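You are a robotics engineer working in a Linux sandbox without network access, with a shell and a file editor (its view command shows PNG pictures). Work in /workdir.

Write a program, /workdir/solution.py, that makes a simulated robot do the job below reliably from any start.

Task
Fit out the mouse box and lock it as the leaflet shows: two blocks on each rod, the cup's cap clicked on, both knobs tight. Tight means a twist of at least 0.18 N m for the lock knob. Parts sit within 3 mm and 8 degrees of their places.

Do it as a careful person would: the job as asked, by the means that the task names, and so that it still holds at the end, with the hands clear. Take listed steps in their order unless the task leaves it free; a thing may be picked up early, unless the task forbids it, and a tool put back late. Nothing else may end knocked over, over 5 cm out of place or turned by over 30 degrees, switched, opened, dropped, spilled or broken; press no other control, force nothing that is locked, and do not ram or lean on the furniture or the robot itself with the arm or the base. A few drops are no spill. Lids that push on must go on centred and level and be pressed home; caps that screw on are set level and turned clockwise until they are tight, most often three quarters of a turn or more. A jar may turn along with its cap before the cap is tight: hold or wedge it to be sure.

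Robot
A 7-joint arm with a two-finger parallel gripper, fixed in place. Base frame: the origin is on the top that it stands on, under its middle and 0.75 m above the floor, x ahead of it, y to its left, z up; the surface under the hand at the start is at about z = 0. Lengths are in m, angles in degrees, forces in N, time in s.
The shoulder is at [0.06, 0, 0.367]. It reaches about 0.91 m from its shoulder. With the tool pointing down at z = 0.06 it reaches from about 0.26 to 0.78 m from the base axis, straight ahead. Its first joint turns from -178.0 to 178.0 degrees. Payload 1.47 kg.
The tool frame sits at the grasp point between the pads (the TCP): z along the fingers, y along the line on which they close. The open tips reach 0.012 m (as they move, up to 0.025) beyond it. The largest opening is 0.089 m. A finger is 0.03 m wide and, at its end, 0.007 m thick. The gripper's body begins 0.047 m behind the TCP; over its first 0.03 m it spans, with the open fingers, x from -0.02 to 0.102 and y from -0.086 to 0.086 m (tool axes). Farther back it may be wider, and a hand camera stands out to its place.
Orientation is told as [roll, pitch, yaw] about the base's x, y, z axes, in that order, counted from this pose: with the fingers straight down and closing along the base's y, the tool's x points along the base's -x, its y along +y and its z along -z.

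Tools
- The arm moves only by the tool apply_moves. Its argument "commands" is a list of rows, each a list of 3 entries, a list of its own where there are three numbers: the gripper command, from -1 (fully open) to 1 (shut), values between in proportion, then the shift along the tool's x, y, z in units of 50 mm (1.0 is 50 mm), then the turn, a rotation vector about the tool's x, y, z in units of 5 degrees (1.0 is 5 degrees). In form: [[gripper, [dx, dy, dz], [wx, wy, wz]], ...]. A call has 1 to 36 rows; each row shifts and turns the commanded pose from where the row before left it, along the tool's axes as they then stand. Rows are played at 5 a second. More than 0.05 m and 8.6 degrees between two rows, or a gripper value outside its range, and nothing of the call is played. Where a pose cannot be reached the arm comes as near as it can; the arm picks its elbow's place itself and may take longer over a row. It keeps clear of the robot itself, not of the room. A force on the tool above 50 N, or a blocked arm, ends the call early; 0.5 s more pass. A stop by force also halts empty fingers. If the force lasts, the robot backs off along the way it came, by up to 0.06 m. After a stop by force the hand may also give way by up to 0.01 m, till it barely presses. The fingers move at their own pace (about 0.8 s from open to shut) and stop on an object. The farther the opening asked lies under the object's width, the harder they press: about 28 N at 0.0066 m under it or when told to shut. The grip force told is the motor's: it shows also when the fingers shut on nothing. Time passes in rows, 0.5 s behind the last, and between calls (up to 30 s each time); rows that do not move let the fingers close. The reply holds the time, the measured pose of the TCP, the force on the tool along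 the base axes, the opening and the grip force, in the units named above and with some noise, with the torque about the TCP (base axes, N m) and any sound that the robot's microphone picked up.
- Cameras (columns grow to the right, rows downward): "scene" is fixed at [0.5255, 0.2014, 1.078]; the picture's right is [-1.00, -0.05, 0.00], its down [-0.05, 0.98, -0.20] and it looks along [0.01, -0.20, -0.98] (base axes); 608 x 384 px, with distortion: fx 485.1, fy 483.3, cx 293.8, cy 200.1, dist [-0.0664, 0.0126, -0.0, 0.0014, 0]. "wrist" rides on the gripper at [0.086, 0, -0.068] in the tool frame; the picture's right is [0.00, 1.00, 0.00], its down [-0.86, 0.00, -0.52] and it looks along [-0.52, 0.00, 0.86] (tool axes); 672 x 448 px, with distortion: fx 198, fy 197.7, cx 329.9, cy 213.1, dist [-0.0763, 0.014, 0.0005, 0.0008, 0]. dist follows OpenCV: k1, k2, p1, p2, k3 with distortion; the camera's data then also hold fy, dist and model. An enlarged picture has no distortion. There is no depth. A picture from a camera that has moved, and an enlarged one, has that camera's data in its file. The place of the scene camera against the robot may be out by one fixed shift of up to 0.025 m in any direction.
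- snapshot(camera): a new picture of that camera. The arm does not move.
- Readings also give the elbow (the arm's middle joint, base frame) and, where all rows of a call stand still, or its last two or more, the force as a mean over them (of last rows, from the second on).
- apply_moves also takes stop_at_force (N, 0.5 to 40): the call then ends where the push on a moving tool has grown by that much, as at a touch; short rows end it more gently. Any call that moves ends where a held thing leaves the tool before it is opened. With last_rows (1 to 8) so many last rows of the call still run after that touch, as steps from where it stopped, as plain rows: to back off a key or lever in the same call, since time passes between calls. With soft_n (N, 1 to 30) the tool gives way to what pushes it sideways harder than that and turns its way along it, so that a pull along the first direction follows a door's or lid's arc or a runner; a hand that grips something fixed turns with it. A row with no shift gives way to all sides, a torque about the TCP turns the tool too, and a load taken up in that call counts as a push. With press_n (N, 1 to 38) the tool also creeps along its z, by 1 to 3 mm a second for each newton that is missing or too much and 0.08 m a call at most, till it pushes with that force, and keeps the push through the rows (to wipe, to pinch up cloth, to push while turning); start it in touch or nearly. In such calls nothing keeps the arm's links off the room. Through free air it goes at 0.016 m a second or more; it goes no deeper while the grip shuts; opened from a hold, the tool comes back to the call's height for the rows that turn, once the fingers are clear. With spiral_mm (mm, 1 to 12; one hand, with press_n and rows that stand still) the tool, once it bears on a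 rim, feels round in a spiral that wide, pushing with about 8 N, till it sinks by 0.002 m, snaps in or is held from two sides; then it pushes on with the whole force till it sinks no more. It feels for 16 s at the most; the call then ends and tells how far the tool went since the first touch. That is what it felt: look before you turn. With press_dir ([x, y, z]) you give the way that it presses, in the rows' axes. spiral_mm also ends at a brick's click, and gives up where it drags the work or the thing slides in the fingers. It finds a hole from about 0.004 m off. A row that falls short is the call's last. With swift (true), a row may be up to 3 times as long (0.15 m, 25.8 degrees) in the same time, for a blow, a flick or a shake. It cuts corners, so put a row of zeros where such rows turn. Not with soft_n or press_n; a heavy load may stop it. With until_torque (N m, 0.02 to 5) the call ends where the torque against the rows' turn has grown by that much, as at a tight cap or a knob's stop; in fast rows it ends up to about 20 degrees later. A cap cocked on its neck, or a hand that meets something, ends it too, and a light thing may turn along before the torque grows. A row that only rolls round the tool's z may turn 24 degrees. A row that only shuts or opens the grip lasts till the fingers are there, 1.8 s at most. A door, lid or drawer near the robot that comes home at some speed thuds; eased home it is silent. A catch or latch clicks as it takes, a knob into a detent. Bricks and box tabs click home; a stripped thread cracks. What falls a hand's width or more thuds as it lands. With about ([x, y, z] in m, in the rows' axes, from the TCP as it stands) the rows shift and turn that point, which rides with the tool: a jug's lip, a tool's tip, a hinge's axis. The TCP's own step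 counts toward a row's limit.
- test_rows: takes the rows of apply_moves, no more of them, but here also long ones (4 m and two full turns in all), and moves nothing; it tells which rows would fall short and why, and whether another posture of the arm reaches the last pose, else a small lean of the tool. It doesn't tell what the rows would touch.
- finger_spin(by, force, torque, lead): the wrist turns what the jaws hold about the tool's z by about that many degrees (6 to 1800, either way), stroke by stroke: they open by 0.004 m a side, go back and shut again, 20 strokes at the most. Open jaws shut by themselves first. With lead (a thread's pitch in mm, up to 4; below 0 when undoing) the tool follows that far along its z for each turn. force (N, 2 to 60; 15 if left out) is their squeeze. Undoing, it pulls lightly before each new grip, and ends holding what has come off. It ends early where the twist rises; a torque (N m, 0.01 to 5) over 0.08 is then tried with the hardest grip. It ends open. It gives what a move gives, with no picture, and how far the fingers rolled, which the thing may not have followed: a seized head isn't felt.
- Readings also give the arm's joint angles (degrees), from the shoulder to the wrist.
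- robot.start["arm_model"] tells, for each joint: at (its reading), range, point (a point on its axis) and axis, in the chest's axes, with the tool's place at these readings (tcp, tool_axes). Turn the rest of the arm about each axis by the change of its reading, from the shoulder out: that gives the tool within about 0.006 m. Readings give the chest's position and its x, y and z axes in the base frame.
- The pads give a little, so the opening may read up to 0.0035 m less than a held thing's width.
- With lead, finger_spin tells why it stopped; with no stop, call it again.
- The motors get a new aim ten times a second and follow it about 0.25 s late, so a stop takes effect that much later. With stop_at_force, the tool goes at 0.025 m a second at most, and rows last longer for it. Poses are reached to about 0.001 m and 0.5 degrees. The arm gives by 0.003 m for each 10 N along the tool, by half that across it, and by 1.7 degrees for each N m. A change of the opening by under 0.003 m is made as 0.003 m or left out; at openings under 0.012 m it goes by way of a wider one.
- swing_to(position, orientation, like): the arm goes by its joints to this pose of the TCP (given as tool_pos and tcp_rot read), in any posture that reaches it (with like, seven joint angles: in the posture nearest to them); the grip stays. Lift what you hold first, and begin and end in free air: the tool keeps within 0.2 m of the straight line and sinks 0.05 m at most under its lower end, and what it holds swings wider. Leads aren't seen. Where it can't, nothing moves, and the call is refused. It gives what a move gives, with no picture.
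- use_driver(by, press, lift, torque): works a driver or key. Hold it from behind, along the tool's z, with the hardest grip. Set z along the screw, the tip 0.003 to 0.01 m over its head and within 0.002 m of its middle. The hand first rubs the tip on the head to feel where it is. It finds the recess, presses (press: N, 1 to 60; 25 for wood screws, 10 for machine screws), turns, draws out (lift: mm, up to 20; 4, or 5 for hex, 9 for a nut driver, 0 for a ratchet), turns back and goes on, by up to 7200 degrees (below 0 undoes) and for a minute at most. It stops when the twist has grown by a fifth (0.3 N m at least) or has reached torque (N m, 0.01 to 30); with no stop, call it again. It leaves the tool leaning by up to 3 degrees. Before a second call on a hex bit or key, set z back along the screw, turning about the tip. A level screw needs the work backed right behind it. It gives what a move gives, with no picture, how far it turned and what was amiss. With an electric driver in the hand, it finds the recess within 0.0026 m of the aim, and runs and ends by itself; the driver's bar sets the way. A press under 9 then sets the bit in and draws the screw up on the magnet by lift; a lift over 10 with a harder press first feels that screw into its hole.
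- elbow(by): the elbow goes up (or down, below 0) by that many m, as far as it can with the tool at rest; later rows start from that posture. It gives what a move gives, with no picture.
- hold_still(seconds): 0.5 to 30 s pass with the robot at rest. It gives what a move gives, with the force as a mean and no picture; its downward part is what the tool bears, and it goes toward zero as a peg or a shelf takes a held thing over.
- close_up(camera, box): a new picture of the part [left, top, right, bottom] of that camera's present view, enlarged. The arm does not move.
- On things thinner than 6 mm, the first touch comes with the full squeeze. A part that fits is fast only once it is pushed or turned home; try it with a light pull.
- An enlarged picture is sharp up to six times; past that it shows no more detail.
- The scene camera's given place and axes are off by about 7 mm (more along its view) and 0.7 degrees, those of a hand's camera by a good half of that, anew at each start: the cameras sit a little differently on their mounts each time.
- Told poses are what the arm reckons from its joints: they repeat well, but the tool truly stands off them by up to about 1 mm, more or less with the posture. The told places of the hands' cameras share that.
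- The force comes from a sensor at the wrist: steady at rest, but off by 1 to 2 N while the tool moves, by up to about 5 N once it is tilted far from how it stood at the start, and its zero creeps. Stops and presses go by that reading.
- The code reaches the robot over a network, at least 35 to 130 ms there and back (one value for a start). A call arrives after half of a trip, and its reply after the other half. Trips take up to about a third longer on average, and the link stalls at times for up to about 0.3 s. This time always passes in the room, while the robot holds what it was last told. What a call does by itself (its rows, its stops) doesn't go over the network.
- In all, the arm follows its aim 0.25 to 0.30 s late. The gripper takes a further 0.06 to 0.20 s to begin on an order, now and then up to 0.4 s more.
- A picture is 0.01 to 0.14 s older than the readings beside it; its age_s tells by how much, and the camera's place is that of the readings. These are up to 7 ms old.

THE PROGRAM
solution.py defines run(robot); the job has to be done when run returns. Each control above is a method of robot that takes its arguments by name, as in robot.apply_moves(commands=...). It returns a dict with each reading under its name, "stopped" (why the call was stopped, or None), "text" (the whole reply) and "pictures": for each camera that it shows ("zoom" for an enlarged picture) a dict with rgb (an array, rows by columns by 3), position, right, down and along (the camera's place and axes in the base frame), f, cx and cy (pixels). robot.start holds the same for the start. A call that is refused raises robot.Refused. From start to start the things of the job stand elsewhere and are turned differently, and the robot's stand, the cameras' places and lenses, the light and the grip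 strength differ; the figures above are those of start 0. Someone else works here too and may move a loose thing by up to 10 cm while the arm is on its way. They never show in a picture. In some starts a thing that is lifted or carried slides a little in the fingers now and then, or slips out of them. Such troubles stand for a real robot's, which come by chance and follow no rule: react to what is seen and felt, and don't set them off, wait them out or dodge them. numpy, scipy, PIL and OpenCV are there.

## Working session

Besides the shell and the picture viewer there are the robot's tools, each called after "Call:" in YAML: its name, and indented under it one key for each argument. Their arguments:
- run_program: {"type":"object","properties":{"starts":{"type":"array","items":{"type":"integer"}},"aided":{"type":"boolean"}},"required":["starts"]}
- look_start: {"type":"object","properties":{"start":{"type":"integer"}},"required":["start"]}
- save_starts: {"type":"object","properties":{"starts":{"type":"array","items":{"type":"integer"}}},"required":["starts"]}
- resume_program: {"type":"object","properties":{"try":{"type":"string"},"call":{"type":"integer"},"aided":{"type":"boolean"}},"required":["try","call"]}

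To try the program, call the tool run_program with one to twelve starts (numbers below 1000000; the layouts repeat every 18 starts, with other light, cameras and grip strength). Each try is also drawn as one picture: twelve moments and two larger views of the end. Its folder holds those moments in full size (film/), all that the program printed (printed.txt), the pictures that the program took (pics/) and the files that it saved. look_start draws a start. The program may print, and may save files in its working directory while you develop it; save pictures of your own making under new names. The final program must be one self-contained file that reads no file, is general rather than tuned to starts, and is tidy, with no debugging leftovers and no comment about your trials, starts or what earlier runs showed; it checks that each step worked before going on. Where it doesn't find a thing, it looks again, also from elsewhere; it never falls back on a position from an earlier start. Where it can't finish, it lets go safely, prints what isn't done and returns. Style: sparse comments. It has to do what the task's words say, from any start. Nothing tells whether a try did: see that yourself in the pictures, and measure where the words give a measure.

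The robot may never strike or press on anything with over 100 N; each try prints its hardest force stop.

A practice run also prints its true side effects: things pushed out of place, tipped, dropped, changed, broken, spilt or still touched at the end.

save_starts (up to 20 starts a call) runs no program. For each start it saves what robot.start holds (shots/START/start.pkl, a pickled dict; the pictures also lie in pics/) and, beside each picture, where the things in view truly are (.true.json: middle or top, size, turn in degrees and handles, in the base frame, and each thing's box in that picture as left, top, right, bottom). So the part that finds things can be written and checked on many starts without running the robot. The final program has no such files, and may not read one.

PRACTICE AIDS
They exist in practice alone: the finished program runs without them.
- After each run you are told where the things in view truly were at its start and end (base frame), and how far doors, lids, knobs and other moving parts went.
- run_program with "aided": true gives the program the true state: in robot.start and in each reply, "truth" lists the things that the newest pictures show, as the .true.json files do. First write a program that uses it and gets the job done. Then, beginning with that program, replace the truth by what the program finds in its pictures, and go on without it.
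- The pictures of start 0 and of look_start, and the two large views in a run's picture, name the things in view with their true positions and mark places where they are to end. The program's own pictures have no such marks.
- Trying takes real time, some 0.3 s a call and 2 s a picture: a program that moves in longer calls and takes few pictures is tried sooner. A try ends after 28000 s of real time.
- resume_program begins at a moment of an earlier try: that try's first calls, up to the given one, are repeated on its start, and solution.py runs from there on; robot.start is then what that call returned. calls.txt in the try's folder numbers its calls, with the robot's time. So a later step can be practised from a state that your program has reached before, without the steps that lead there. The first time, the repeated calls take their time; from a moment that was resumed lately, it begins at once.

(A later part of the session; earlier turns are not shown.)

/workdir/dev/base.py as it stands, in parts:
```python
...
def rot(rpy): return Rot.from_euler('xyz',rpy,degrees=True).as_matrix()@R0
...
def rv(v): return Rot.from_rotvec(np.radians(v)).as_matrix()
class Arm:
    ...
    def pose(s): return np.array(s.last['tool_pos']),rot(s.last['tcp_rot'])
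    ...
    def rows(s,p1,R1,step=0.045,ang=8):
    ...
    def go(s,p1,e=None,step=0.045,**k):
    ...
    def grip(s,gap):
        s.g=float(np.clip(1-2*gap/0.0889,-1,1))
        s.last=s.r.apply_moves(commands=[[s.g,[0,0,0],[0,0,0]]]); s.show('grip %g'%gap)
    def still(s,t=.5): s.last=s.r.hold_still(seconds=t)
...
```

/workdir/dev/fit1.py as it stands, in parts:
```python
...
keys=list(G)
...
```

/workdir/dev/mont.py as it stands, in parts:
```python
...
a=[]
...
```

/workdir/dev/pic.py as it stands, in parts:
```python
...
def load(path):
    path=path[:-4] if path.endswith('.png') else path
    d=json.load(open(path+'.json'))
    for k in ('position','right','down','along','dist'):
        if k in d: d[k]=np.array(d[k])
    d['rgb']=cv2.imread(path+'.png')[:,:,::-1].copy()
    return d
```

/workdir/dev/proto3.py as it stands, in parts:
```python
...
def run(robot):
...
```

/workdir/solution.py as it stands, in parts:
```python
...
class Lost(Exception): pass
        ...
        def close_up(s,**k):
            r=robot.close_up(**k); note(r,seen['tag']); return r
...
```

```bash
cd /workdir; cat dev/pic.py dev/mont.py; cat dev/fit0.py dev/fit1.py; ls runs/011_start5/pics | head -8; python - <<'E'
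import pickle
s=pickle.load(open('/workdir/shots/0/start.pkl','rb'))
print(s.keys()); print(s['arm_model']); print({k:v for k,v in s['pictures']['wrist'].items() if k!='rgb'})
E
```

```text
import json,cv2,numpy as np
def load(path):
    path=path[:-4] if path.endswith('.png') else path
    d=json.load(open(path+'.json'))
    for k in ('position','right','down','along','dist'):
        if k in d: d[k]=np.array(d[k])
    d['rgb']=cv2.imread(path+'.png')[:,:,::-1].copy()
    return d
import sys,cv2,numpy as np
# usage: mont.py out cols gamma scale files...
out,cols,gam,sc=sys.argv[1],int(sys.argv[2]),float(sys.argv[3]),float(sys.argv[4])
a=[]
for f in sys.argv[5:]:
    im=cv2.imread(f)
    im=(255*(im/255.)**gam).astype(np.uint8)
    im=cv2.resize(im,(int(672*sc),int(448*sc)),interpolation=cv2.INTER_AREA if sc<1 else cv2.INTER_CUBIC)
    cv2.putText(im,f.split('/')[-1][:-4],(4,14),0,0.45,(0,255,255),1)
    a.append(im)
while len(a)%cols: a.append(np.zeros_like(a[0]))
cv2.imwrite(out,np.vstack([np.hstack(a[i:i+cols]) for i in range(0,len(a),cols)]))
import sys; sys.path.insert(0,'dev')
from pic import *
import glob
from scipy.optimize import least_squares
from scipy.spatial.transform import Rotation as Rot
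def proj(p,X,m):
    C=np.c_[p['right'],p['down'],p['along']]; c=p['position']+C@m[:3]; C=C@Rot.from_rotvec(m[3:6]).as_matrix()
    v=(X-c)@C; return np.c_[p['f']*v[:,0]/v[:,2]+p['cx'],p['f']*v[:,1]/v[:,2]+p['cy']]
def circle(c,r,n=48):
    a=np.arange(n)*2*np.pi/n
    return np.array(c)+r*np.c_[np.cos(a),np.sin(a),0*a],np.c_[-np.sin(a),np.cos(a),0*a]
def line(a,b,n):
    a,b=np.array(a,float),np.array(b,float); t=((np.arange(n)+.5)/n)[:,None]
    return a+t*(b-a),np.tile((b-a)/np.linalg.norm(b-a),(n,1))
def rect(x0,x1,y0,y1,z,n):
    c=[[x0,y0,z],[x1,y0,z],[x1,y1,z],[x0,y1,z]]
    return [line(c[i],c[(i+1)%4],n) for i in range(4)]
def search(p,X,T,m,reach):
    if 'g' not in p: p['g']=cv2.GaussianBlur(np.log(p['rgb'].astype(np.float32).mean(2)+8),(0,0),1.0)
    uv=proj(p,X,m); t=proj(p,X+1e-4*T,m)-uv; t/=np.linalg.norm(t,axis=1)[:,None]; n=np.c_[t[:,1],-t[:,0]]
    s=np.arange(-reach-1,reach+1.01,.5)
    pr=0
    for k in (-2,0,2):
        q=(uv+k*t)[:,None]+s[None,:,None]*n[:,None]
        pr=pr+cv2.remap(p['g'],q[...,0].astype('f'),q[...,1].astype('f'),cv2.INTER_LINEAR,borderMode=cv2.BORDER_REPLICATE)/3
    g=np.abs(pr[:,2:]-pr[:,:-2]); s=s[1:-1]
    i=g[:,1:-1].argmax(1)+1; r=np.arange(len(i)); a,b,c=g[r,i-1],g[r,i],g[r,i+1]
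    ok=(b>=a)&(b>=c)&(b>0.015)&(uv>6).all(1)&(uv<[666,442]).all(1)
    d=s[i]+.25*(a-c)/np.minimum(a-2*b+c,-1e-9)*ok
    return uv+d[:,None]*n,n,ok
def draw(p,X,m,sc=2,gam=.6):
    im=cv2.resize((255*(p['rgb'][:,:,::-1]/255.)**gam).astype(np.uint8),None,fx=sc,fy=sc,interpolation=cv2.INTER_CUBIC)
    for u in proj(p,X,m):
        if (abs(u)<5000).all(): cv2.circle(im,tuple(np.round((u+.5)*sc-.5).astype(int).tolist()),1,(0,0,255),-1)
    return im
if __name__=='__main__':
  G=dict(a=111.,b=66.,wt=3.,zr=82.,sx=65,sy=-29,sz=43.5,s1=8,s2=4.7,ry=-35,rz=35,r1=20.5,r2=19,px0=19,px1=22,px2=28.5,py0=7,py1=17.5,pz=82,tx=120,tz=97,tr=2,bx=565,by=-135,th=0)
  keys=list(G)
  def model(x):
    g=dict(zip(keys,x*1e-3)); globals().update({'_'+k:v for k,v in g.items()})
    L=rect(-_a,_a,-_b,_b,_zr,60)+rect(-_a+_wt,_a-_wt,-_b+_wt,_b-_wt,_zr,60)
    for s in (1,-1):
        L+=[circle([s*_sx,_sy,_sz],_s1),circle([s*_sx,_sy,_sz],_s2),circle([s*_tx,0,_tz],_tr,16)]
        L+=rect(s*_px0,s*_px1,_py0,_py1,_pz,6)
    L+=[circle([0,_ry,_rz],_r1,90),circle([0,_ry,_rz],_r2,90)]
    R=Rot.from_rotvec([0,0,_th]).as_matrix()
    return np.vstack([l[0] for l in L])@R.T+[_bx,_by,0],np.vstack([l[1] for l in L])@R.T
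  pics=[load(f) for f in sorted(glob.glob('runs/005_start7/pics/*zoom.png'))[:21]]
  x=np.r_[1.82,1,-2.58,np.radians([-.64,.333,.115])*1e3,list(G.values())]
  x0=x.copy()
  for reach in (1.2,1.2,.8,.8,.5,.5,.4):
    X,T=model(x[6:]); obs=[search(p,X,T,x[:6]*1e-3,max(2,reach*p['f']/170)) for p in pics]
    def res(x):
        X,_=model(x[6:])
        return np.concatenate([((proj(p,X[ok],x[:6]*1e-3)-q[ok])*n[ok]).sum(1)*170/p['f']/.1 for p,(q,n,ok) in zip(pics,obs)]+[(x-x0)/30,[(x[6+keys.index('tz')]-97)*100]])
    s=least_squares(res,x,loss='cauchy',max_nfev=15); x=s.x
    print(np.median(abs(s.fun)),np.round(x[:6],2),{k:round(float(v),2) for k,v in zip(keys,x[6:])})
  X,T=model(x[6:]); np.save('dev/out/m7.npy',x[:6]*1e-3)
  cv2.imwrite('dev/out/a.png',np.vstack([np.hstack([draw(pics[i],X,x[:6]*1e-3,1) for i in r]) for r in ((0,7,1),(3,4,5),(11,12,19))]))
import sys; sys.path.insert(0,'dev')
from fit0 import *
from scipy.sparse import lil_matrix
G=dict(a=110.,b=70.,wt=2.8,zr=82.,sx=65,sy=-30,sz=43,s1=8,s2=4.9,ry=-35,rz=35,r1=20.5,px0=19,px1=22,py0=7,py1=17.5,pz=82,tx=120,tz=97,tr=2,bx=564,by=-135,th=-2.8)
keys=list(G)
def model(x,lev):
    g=dict(zip(keys,x*1e-3)); globals().update({'_'+k:v for k,v in g.items()})
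    L=rect(-_a,_a,-_b,_b,_zr,60)
    for s in (1,-1): L+=[circle([s*_sx,_sy,_sz],_s1)]
    if lev:
      L+=rect(-_a+_wt,_a-_wt,-_b+_wt,_b-_wt,_zr,40)
      for s in (1,-1):
        L+=[circle([s*_sx,_sy,_sz],_s2),circle([s*_tx,0,_tz],_tr,16)]
        L+=rect(s*_px0,s*_px1,_py0,_py1,_pz,6)
      L+=[circle([0,_ry,_rz],_r1,90)]
    R=Rot.from_rotvec([0,0,_th]).as_matrix()
    return np.vstack([l[0] for l in L])@R.T+[_bx,_by,0],np.vstack([l[1] for l in L])@R.T
pics=[load(f) for f in sorted(glob.glob('runs/007_start7/pics/*zoom.png'))+sorted(glob.glob('runs/005_start7/pics/*zoom.png'))[:21]]
x=np.r_[2.47,1.51,-2.83,-6.9,2.2,6.2,list(G.values())]
x0=x.copy()
for reach,lev in ((1,0),(1,0),(1,0),(.8,1),(.8,1),(.5,1),(.5,1),(.4,1),(.4,1)):
    X,T=model(x[6:],lev); obs=[search(p,X,T,x[:6]*1e-3,max(2,reach*p['f']/170)) for p in pics]
    def res(x):
        X,_=model(x[6:],lev)
        return np.concatenate([((proj(p,X[ok],x[:6]*1e-3)-q[ok])*n[ok]).sum(1)*170/p['f']/(reach/4) for p,(q,n,ok) in zip(pics,obs)]+[(x-x0)/10])
    s=least_squares(res,x,loss='cauchy',max_nfev=15); x=s.x
    print(round(np.median(abs(s.fun))*reach/4,3),np.round(x[:6],2),{k:round(float(v),2) for k,v in zip(keys,x[6:])})
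X,T=model(x[6:],1); np.save('dev/out/m7.npy',x[:6]*1e-3)
cv2.imwrite('dev/out/a.png',np.vstack([np.hstack([draw(pics[i],X,x[:6]*1e-3,1) for i in r]) for r in ((1,7,13),(22,25,33+4))]))
000_scene.json
000_scene.png
000_wrist.json
000_wrist.png
005_wrist.json
005_wrist.png
008_zoom.json
008_zoom.png
dict_keys(['stopped', 'text', 'clock', 'tool_pos', 'tcp_rot', 'contact_force', 'torque', 'finger_gap', 'finger_force', 'joint angles', 'elbow', 'chest position', 'chest axes', 'pictures', 'arm_model'])
{'at': [-15.24, -8.26, -21.57, 122.59, -3.34, 65.19, 144.97], 'range': [[-175.0, 175.0], [-116.0, 118.0], [-175.0, 175.0], [-3.0, 181.0], [-175.0, 175.0], [-95.0, 178.0], [-175.0, 175.0]], 'point': [[0.06, 0.0, 0.0], [0.06, 0.0, 0.0], [0.0194, 0.0111, 0.29], [0.0609, -0.0203, 0.297], [0.3388, -0.2219, 0.2232], [0.3388, -0.2219, 0.2232], [0.4009, -0.2656, 0.1261]], 'axis': [[0.0, 0.0, 1.0], [0.2629, 0.9648, 0.0], [-0.1385, 0.0378, 0.9896], [0.5956, 0.8016, 0.0528], [0.7413, -0.5231, -0.4205], [0.5766, 0.8171, 0.0], [-0.0007, 0.0005, -1.0]], 'slides': [False, False, False, False, False, False, False], 'tcp': [0.4007, -0.2656, -0.0237], 'tool_axes': [[-1.0, 0.0031, 0.0008], [0.0031, 1.0, 0.0005], [-0.0007, 0.0005, -1.0]]}
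{'position': array([ 0.315 , -0.2657,  0.4117]), 'right': array([4.8e-03, 1.0e+00, 7.0e-04]), 'down': array([ 0.8559, -0.0043,  0.5172]), 'along': array([ 0.5172, -0.0018, -0.8559]), 'f': 198.0, 'cx': 329.9, 'cy': 213.1, 'fy': 197.7, 'dist': array([-0.0763,  0.014 ,  0.0005,  0.0008,  0.    ]), 'model': 'radial', 'age_s': 0.018}
```

```bash
cd /workdir; cat > dev/ds.py <<'E'
import sys; sys.path.insert(0,'/workdir/dev')
from pic import *
import glob,os
def run_dir(s): return '/workdir/runs/%s_start%d'%('010' if s<2 else '011',s)
def items(s):
    d=run_dir(s); log=json.load(open(d+'/log.json'))
    fs=[f for f in sorted(glob.glob(d+'/pics/*.png')) if not os.path.basename(f).startswith('000_')]
    for l,f in zip(log,fs): l['file']=f
    return log[:len(fs)]
def files(s,*tags): return [l['file'] for l in items(s) if any(l['tag'].startswith(t) for t in tags)]
STARTS=[0,1,2,3,4,5,6,8,9,10,11,12,13,14]
E
python - <<'E'
import sys; sys.path.insert(0,'dev')
from ds import *
import subprocess
fs=[files(s,'overview')[0] for s in (0,2,3,5,6,9)]
subprocess.run(['python','dev/mont.py','dev/out/a.png','3','1','1']+fs)
fs=[run_dir(s)+'/pics/000_scene.png' for s in (0,2,3,5,6,9)]
subprocess.run(['python','dev/mont.py','dev/out/b.png','3','1','0.9']+fs)
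E
```

```text
(no output)
```

View /workdir/dev/out/a.png

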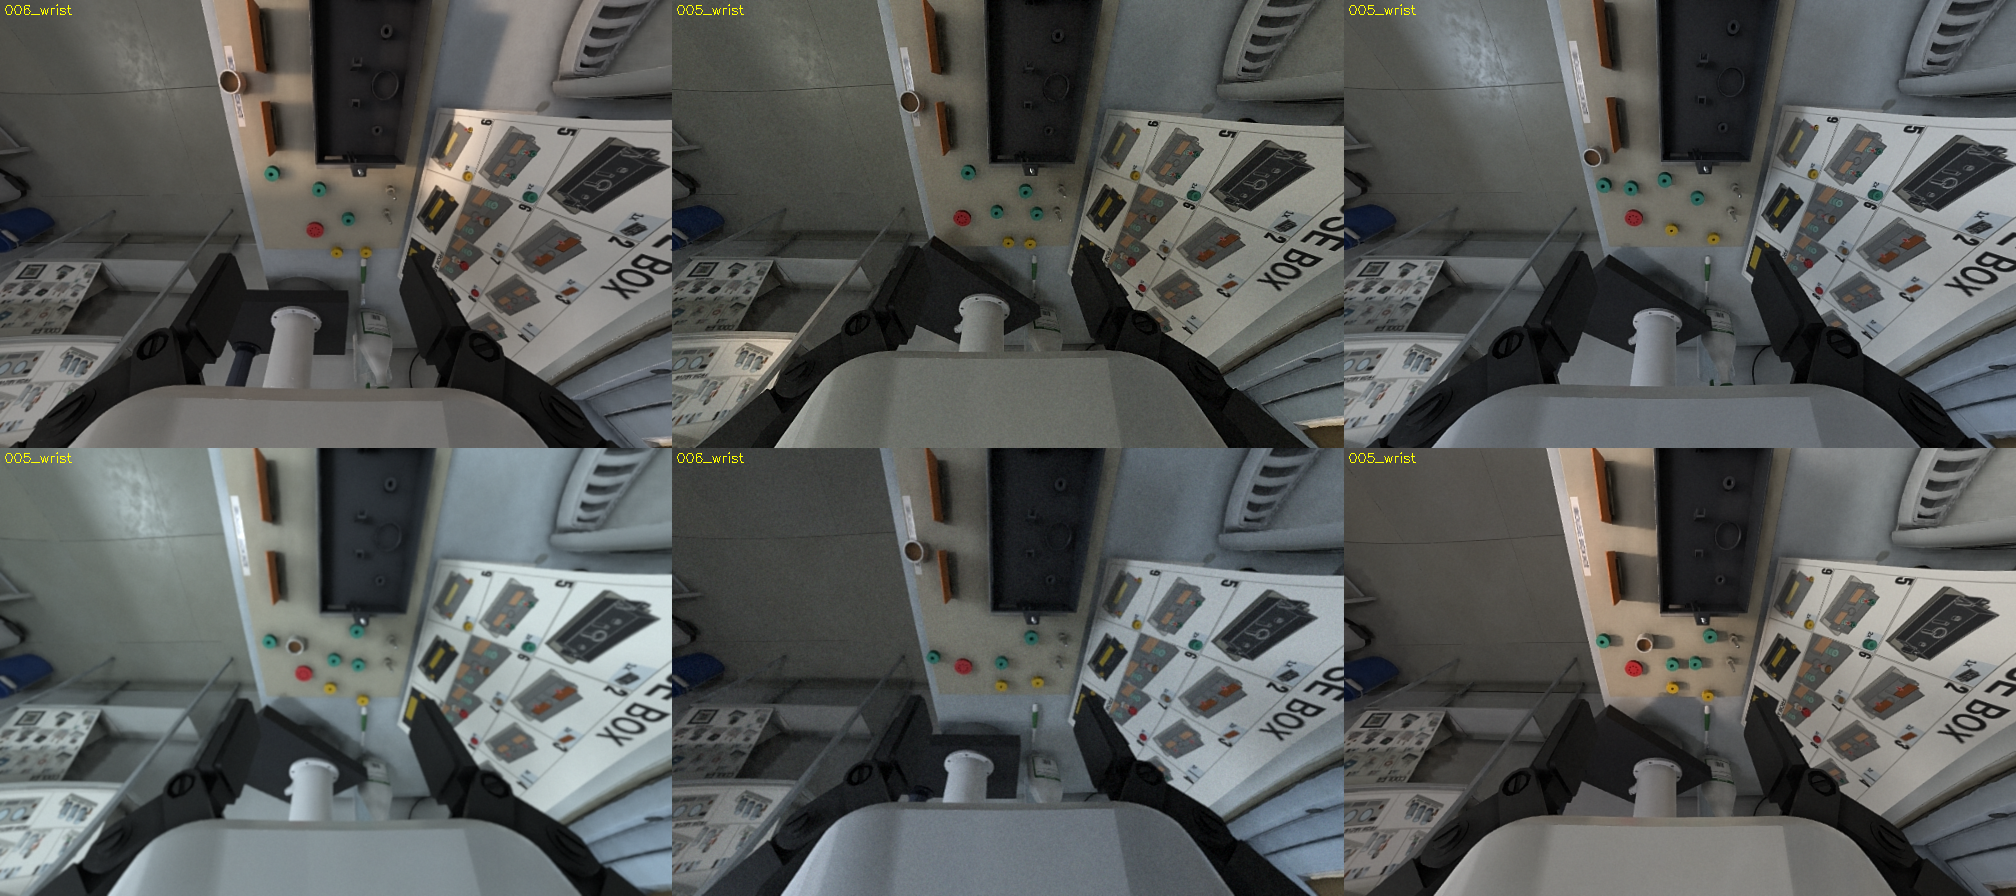

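View /workdir/dev/out/b.png

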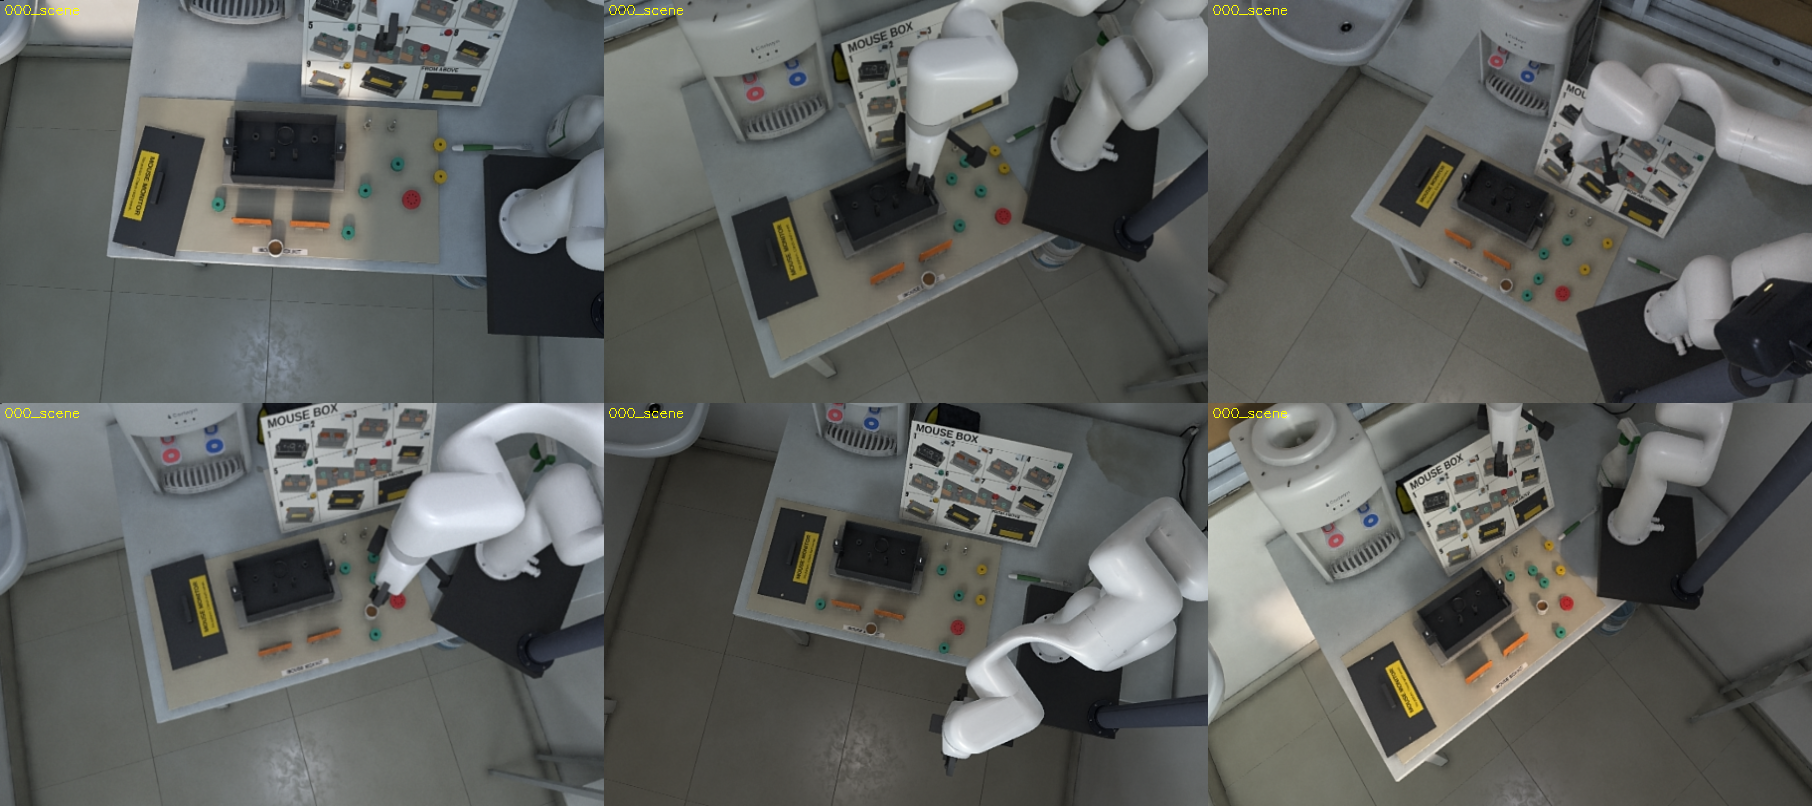

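```bash
cd /workdir; python - <<'E'
import sys; sys.path.insert(0,'dev')
from ds import *
import subprocess
fs=[]
for tag in ('hover bait rod','hover bait block','hover lure cup','hover vented cap','hover lock knob','hover baffle'):
    fs+=[files(s,tag)[0] for s in (0,2,5,6,9,12)]
subprocess.run(['python','dev/mont.py','dev/out/a.png','6','1','0.5']+fs)
fs=[]
for tag in ('above bait rod','above bait block','above lure cup','above vented cap','above lock knob','above baffle'):
    fs+=[(files(s,tag)+files(s,'above'))[0] for s in (0,3,4,6,9,10)]
subprocess.run(['python','dev/mont.py','dev/out/b.png','6','1','0.5']+fs)
E
```

```text
(no output)
```

View /workdir/dev/out/a.png

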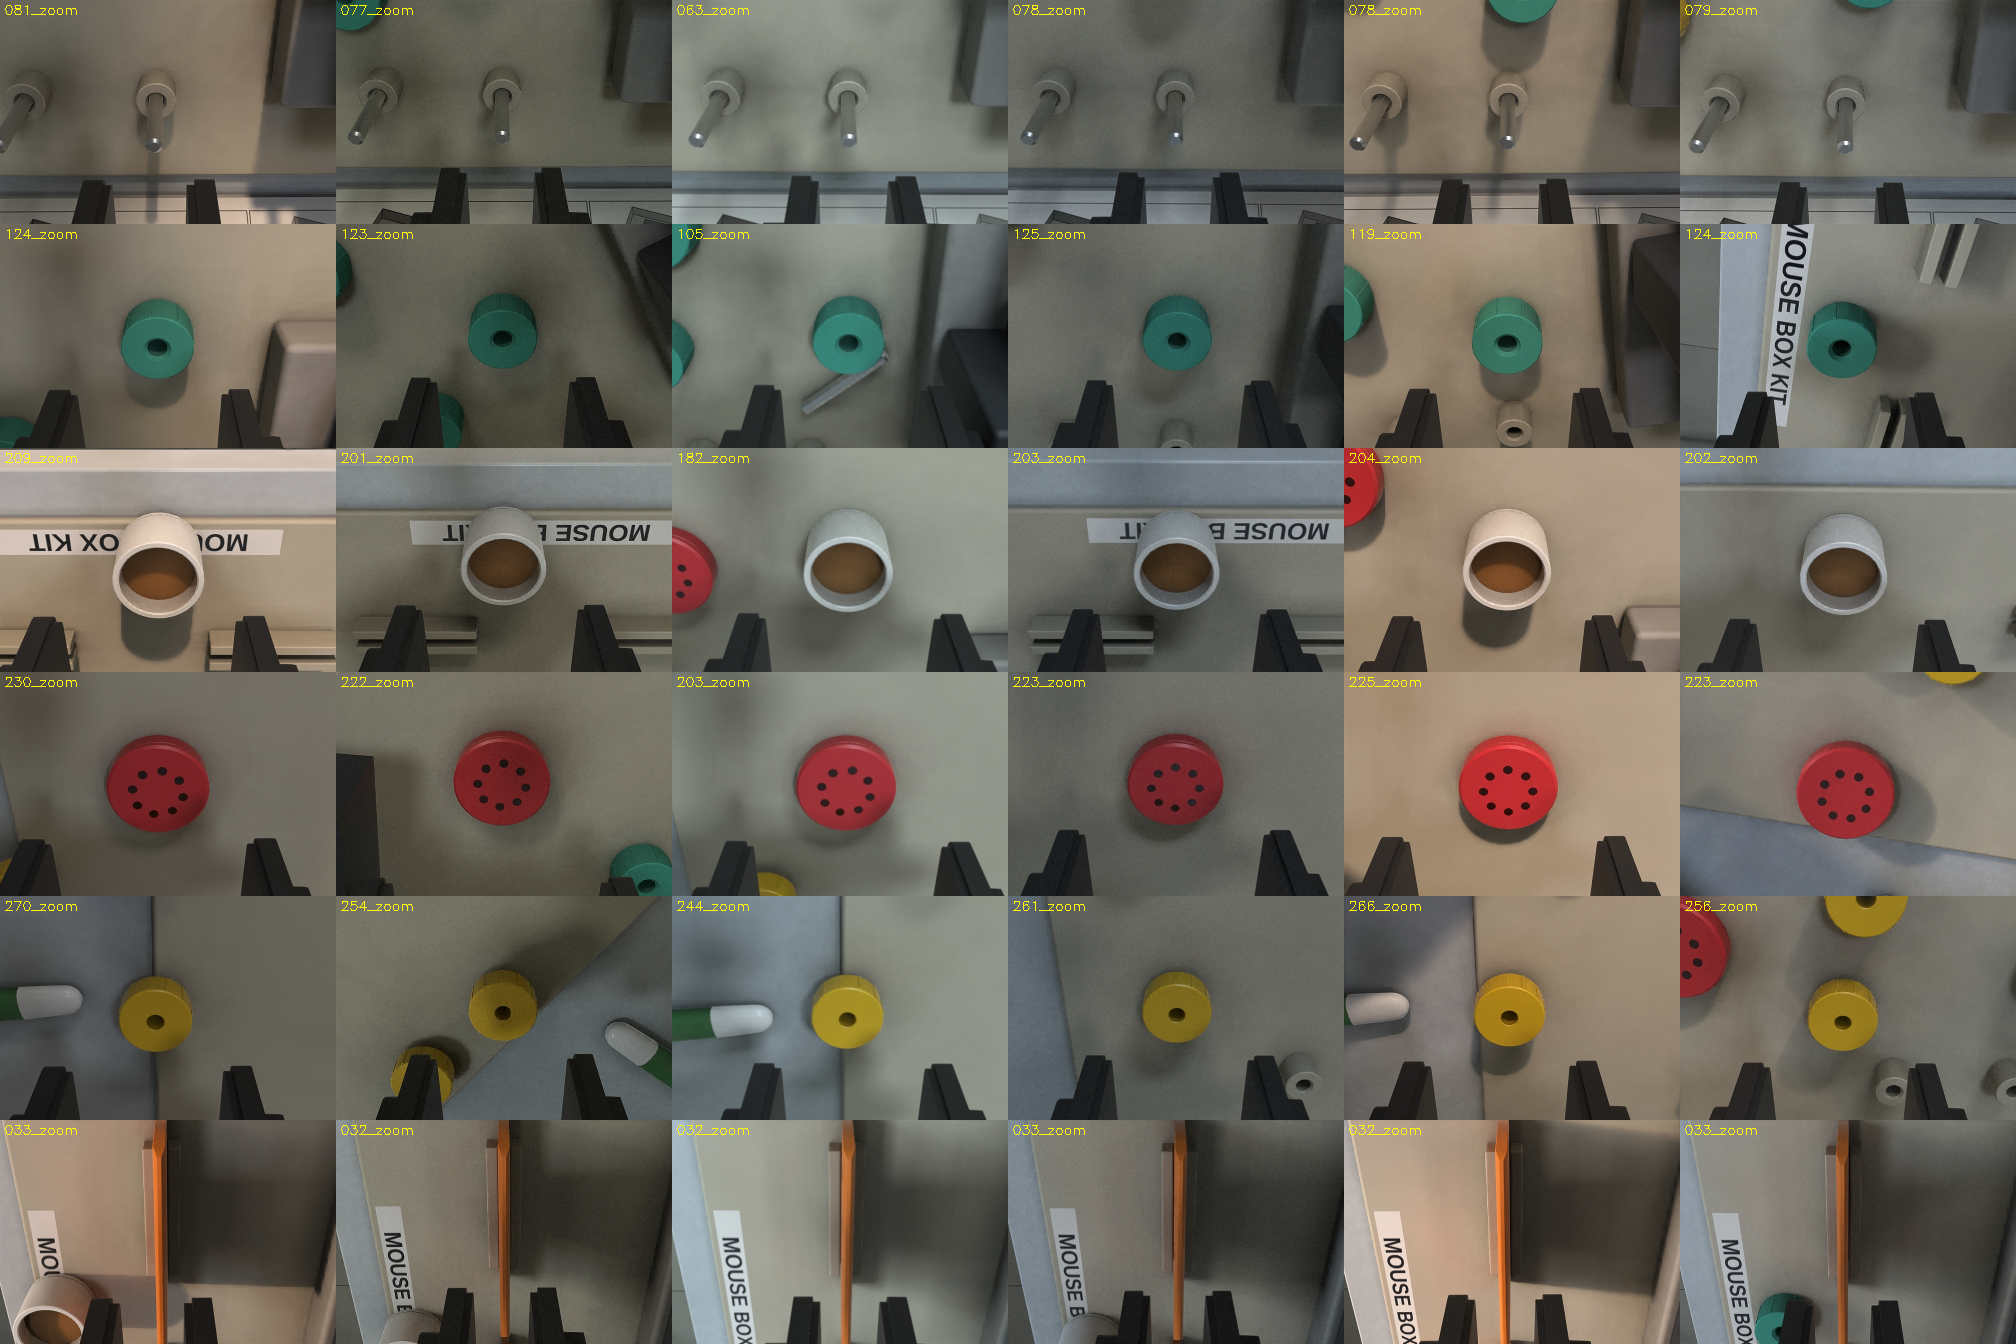

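View /workdir/dev/out/b.png

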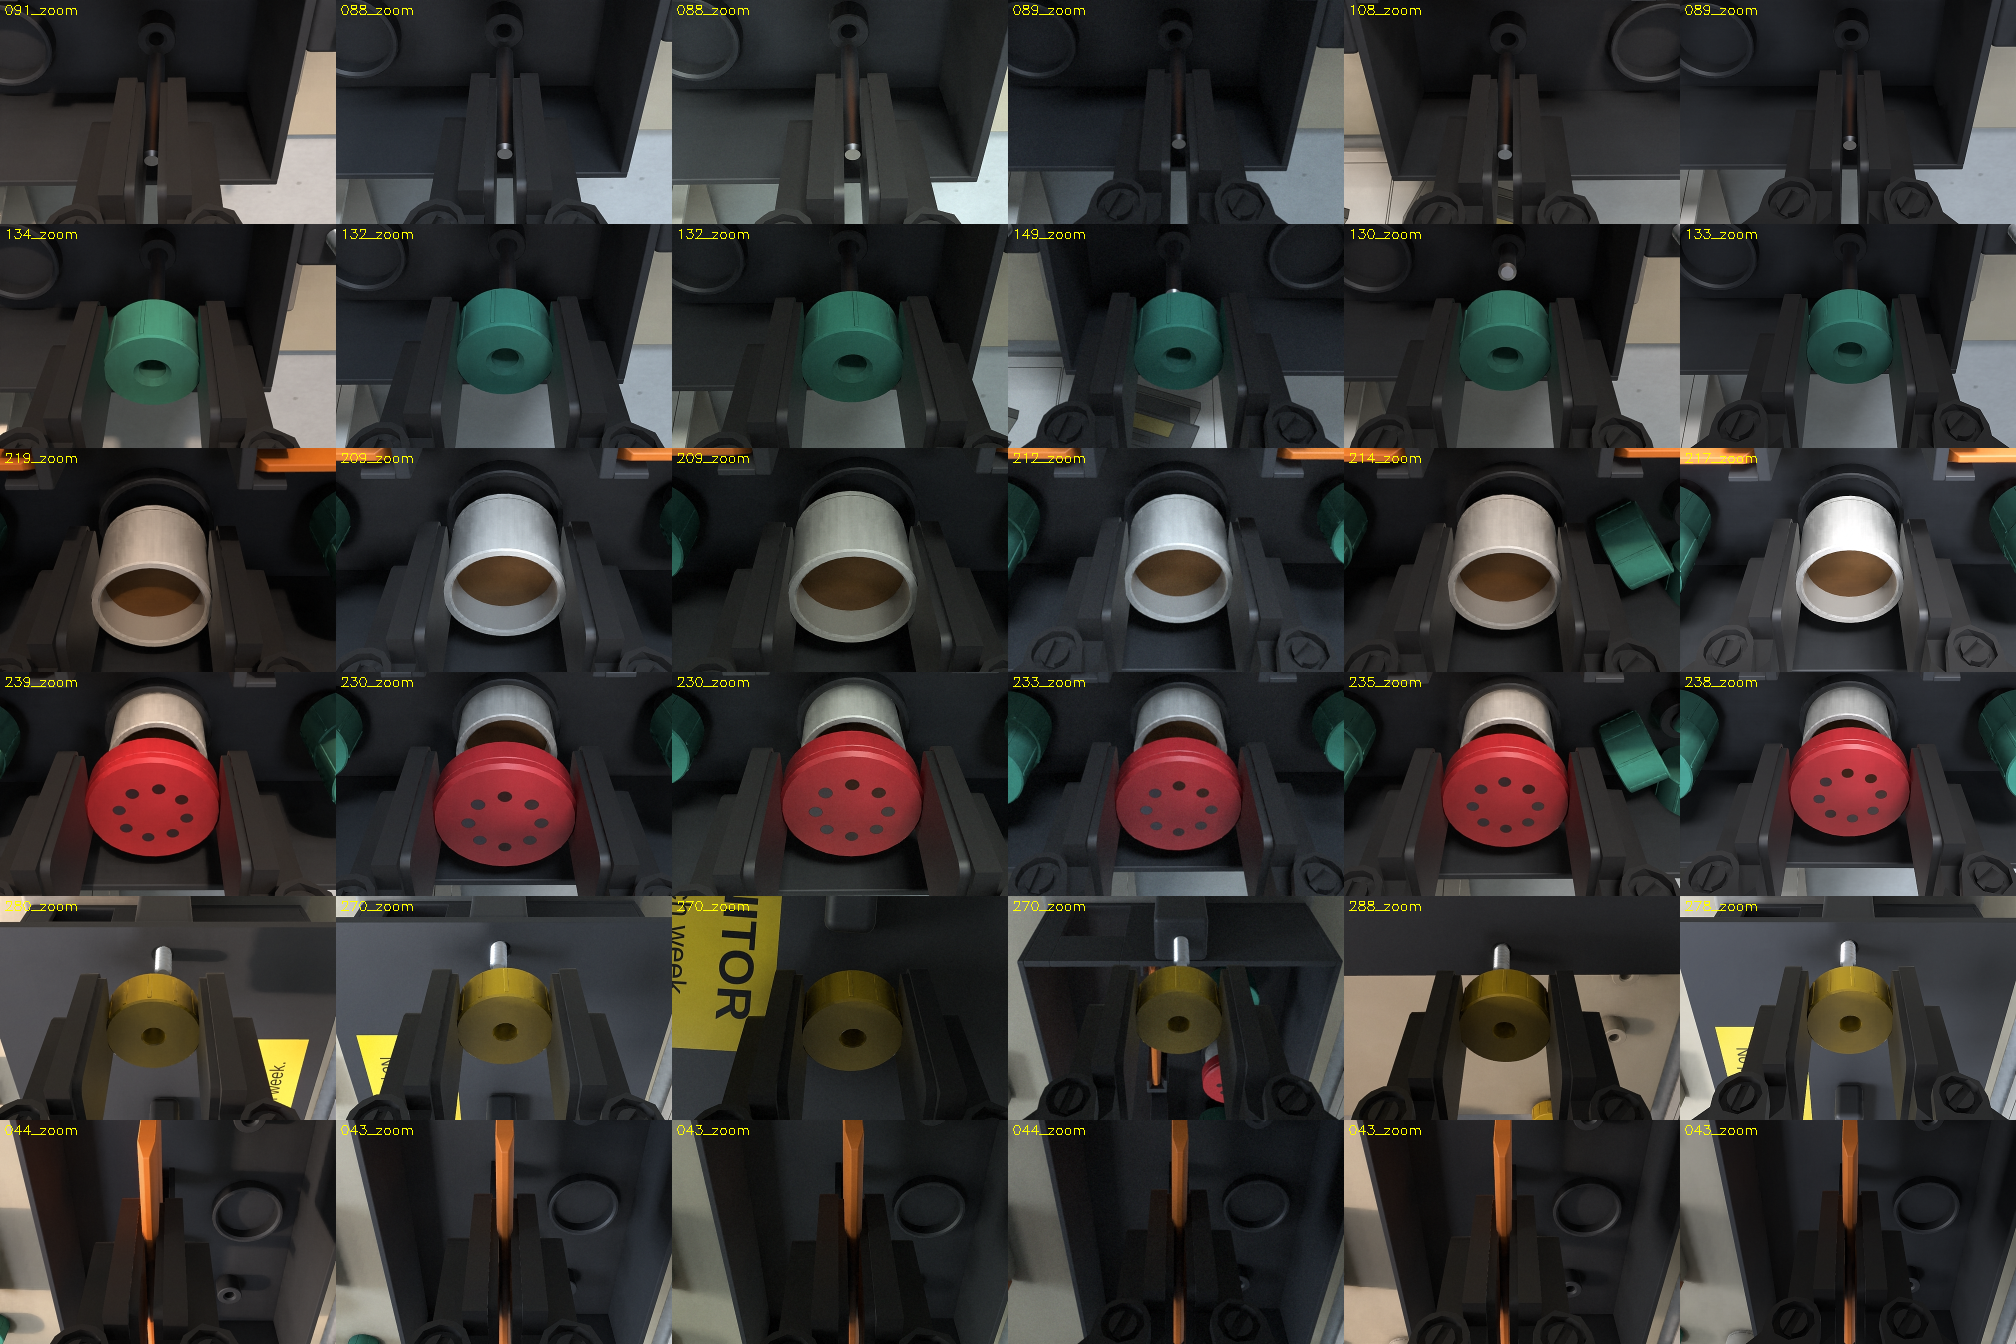

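```bash
cd /workdir; python - <<'E'
import sys; sys.path.insert(0,'dev')
from ds import *
import subprocess
fs=files(5,'lost bait rod','lost2 bait rod')+files(9,'lost bait rod','lost2 bait rod')+files(1,'lost bait rod','lost2 bait rod','placed bait block')[:3]+files(2,'lost2 box lid')+files(3,'placed lid')
print(fs)
subprocess.run(['python','dev/mont.py','dev/out/a.png','3','0.8','1']+fs[:9])
E
```

```text
['/workdir/runs/011_start5/pics/097_wrist.png', '/workdir/runs/011_start5/pics/100_zoom.png', '/workdir/runs/011_start9/pics/090_wrist.png', '/workdir/runs/011_start9/pics/092_zoom.png', '/workdir/runs/010_start1/pics/111_wrist.png', '/workdir/runs/010_start1/pics/151_zoom.png', '/workdir/runs/010_start1/pics/172_zoom.png', '/workdir/runs/011_start2/pics/249_zoom.png', '/workdir/runs/011_start3/pics/256_zoom.png']
```

View /workdir/dev/out/a.png

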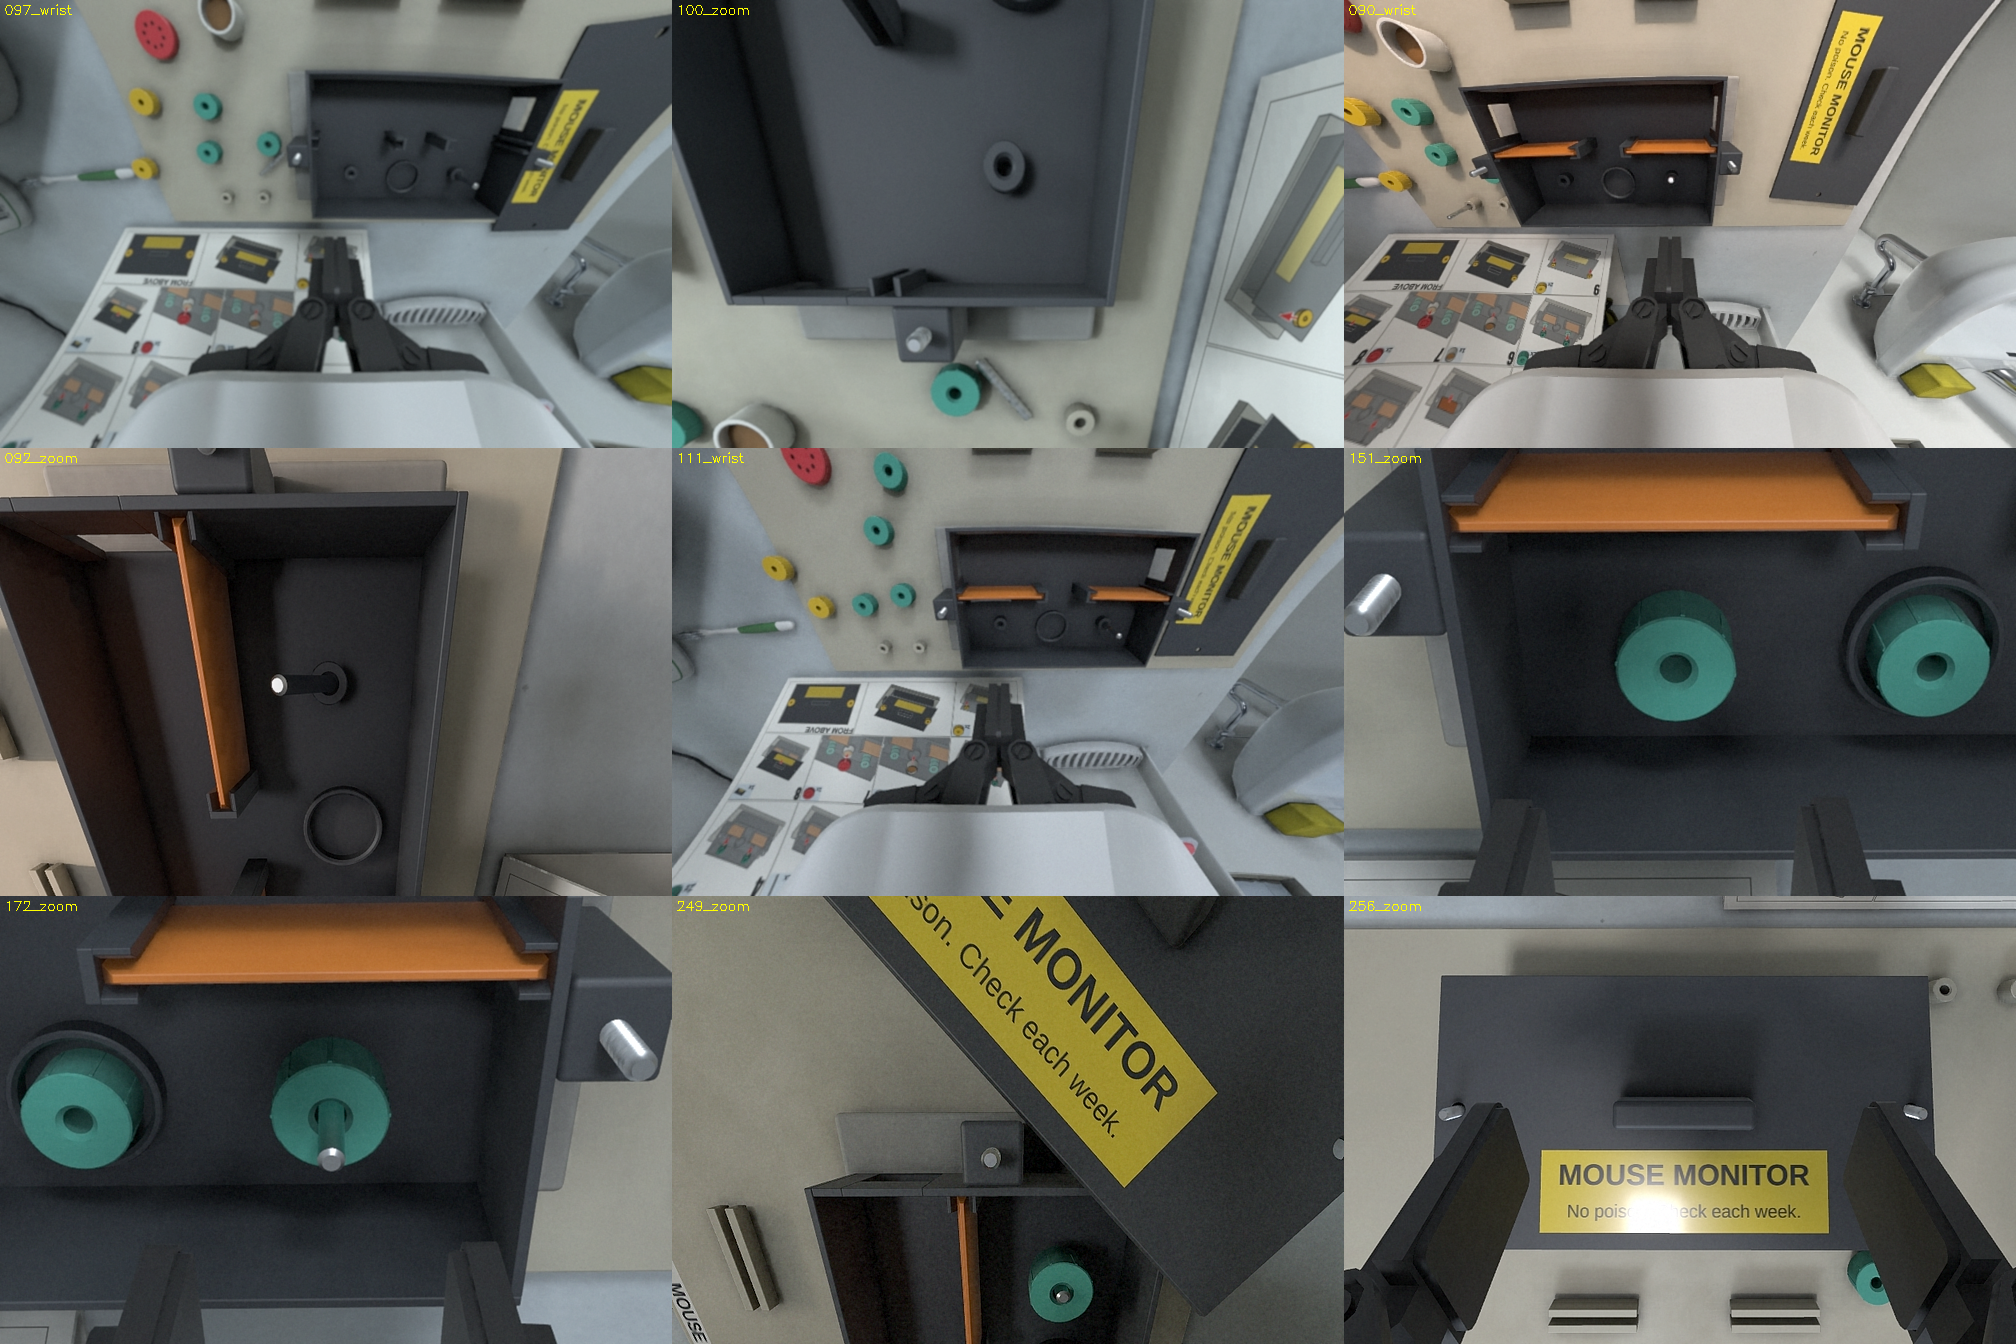

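```bash
cd /workdir; cat > dev/e1.py <<'E'
import json
def run(robot):
    a=Arm(robot); a.show=lambda t:None
    f=open('log.txt','w')
    def P(*x): print(*x,file=f,flush=True)
    sc=robot.start['pictures']['scene']
    a.go([.42,-.1,.45],[0,0,90]); a.go([.45,0,.45],[0,0,180])
    # test_rows map of the stand
    def test(pts):
        p,R=a.p,a.R; rows=[]
        for q,Q in pts:
            w=Rot.from_matrix(R.T@Q).as_rotvec()
            rows.append([0.1,(R.T@(np.array(q)-p)/.05).tolist(),(np.degrees(w)/5).tolist()]); p,R=np.array(q),Q
        return robot.test_rows(commands=rows)
    r=test([([.3,0,.2],a.R),([.3,0,.04],a.R)]); P(r)
    r=test([([.3,0,.2],a.R),([.3,0,.04],a.R),([.12,0,.04],a.R)]); P(r)
    for lean in (0,20):
      for az in (-60,-30,0,20,35,45,55,70,90):
        R=rot([0,0,180+az])@rv([0,-lean,0]); d=np.array([np.cos(np.radians(az)),np.sin(np.radians(az)),0])
        r=test([(d*.4+[0,0,.3],R),(d*.4+[0,0,.034],R)]+[(d*s+[0,0,.034],R) for s in np.arange(.32,.12,-.01)])
        P(lean,az,r['text'][:330])
    c=np.array(sc['position'])+np.array(sc['along'])*.45
    def shot(tag):
        a.still(.6)
        p,R=a.pose(); X=p-R[:,2]*.04; v=np.array([sc['right'],sc['down'],sc['along']])@(X-np.array(sc['position']))
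        u=sc['f']*v[:2]/v[2]+[sc['cx'],sc['cy']]
        robot.close_up(camera='scene',box=[int(u[0]-150),int(u[1]-95),int(u[0]+150),int(u[1]+95)])
        P(tag,json.dumps({k:a.last[k] for k in ('tool_pos','tcp_rot','finger_gap','joint angles')}))
    R=rot([0,0,180])@rv([0,90,0])
    a.go([.55,.05,.55],rot([0,0,180])@rv([0,45,0])); a.go(c+[.05,0,0],R)
    for g in (.089,.04,.016,0):
        a.grip(g); shot('top')
    a.go(a.p,R@rv([0,0,90])); shot('side')
    a.grip(.089); shot('side')
E
cat dev/base.py dev/e1.py > solution.py
```

```text
(no output)
```

Call:
run_program:
  starts: [0]

```text
start 0: the program ran to its end; ended at 30 s after 42 calls; force stops 0; side effects: none; picture: runs/012_start0/film.png
truly, at the start (base frame, m): baffle middle [0.627, 0.015, 0.03], turned 180.0 degrees; bait rod middle [0.38, -0.21, 0.029], turned 180.0 degrees; bait block middle [0.383, -0.065, 0.013], turned -35.0 degrees; bait block middle [0.706, -0.02, 0.013], turned -45.0 degrees; baffle middle [0.503, 0.015, 0.03], turned 180.0 degrees; bait rod middle [0.325, -0.21, 0.029], turned 180.0 degrees; bait block middle [0.418, 0.026, 0.013], turned 166.0 degrees; bait block middle [0.311, -0.127, 0.013], turned 98.0 degrees; lure cup middle [0.574, 0.067, 0.018], turned 99.0 degrees; box lid middle [0.844, -0.048, 0.017], turned 80.0 degrees; lock knob middle [0.216, -0.174, 0.014], turned -108.0 degrees; lock knob middle [0.216, -0.103, 0.014], turned 19.0 degrees; vented cap middle [0.279, -0.052, 0.01], turned -100.0 degrees; leaflet middle [0.325, -0.37, 0.133], turned 180.0 degrees; blue cold water paddle middle [0.648, -0.45, 0.2], turned to -0.0 degrees (shut 0.0, open 20.0); mouse box middle [0.565, -0.135, 0.051], turned 180.0 degrees
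truly, at the end (base frame, m): bait rod middle [0.38, -0.21, 0.029], turned 180.0 degrees; bait block middle [0.706, -0.02, 0.013], turned -45.0 degrees; bait rod middle [0.325, -0.21, 0.029], turned 180.0 degrees; bait block middle [0.311, -0.127, 0.013], turned 98.0 degrees; lure cup middle [0.574, 0.067, 0.018], turned 99.0 degrees; box lid middle [0.844, -0.048, 0.017], turned 80.0 degrees; lock knob middle [0.216, -0.174, 0.014], turned -108.0 degrees; lock knob middle [0.216, -0.103, 0.014], turned 19.0 degrees
truly, parts that move: blue cold water paddle turns from 0 (shut) to 20 (open) degrees: -0 at the start, -0 to -0 on the way, -0 at the end
```

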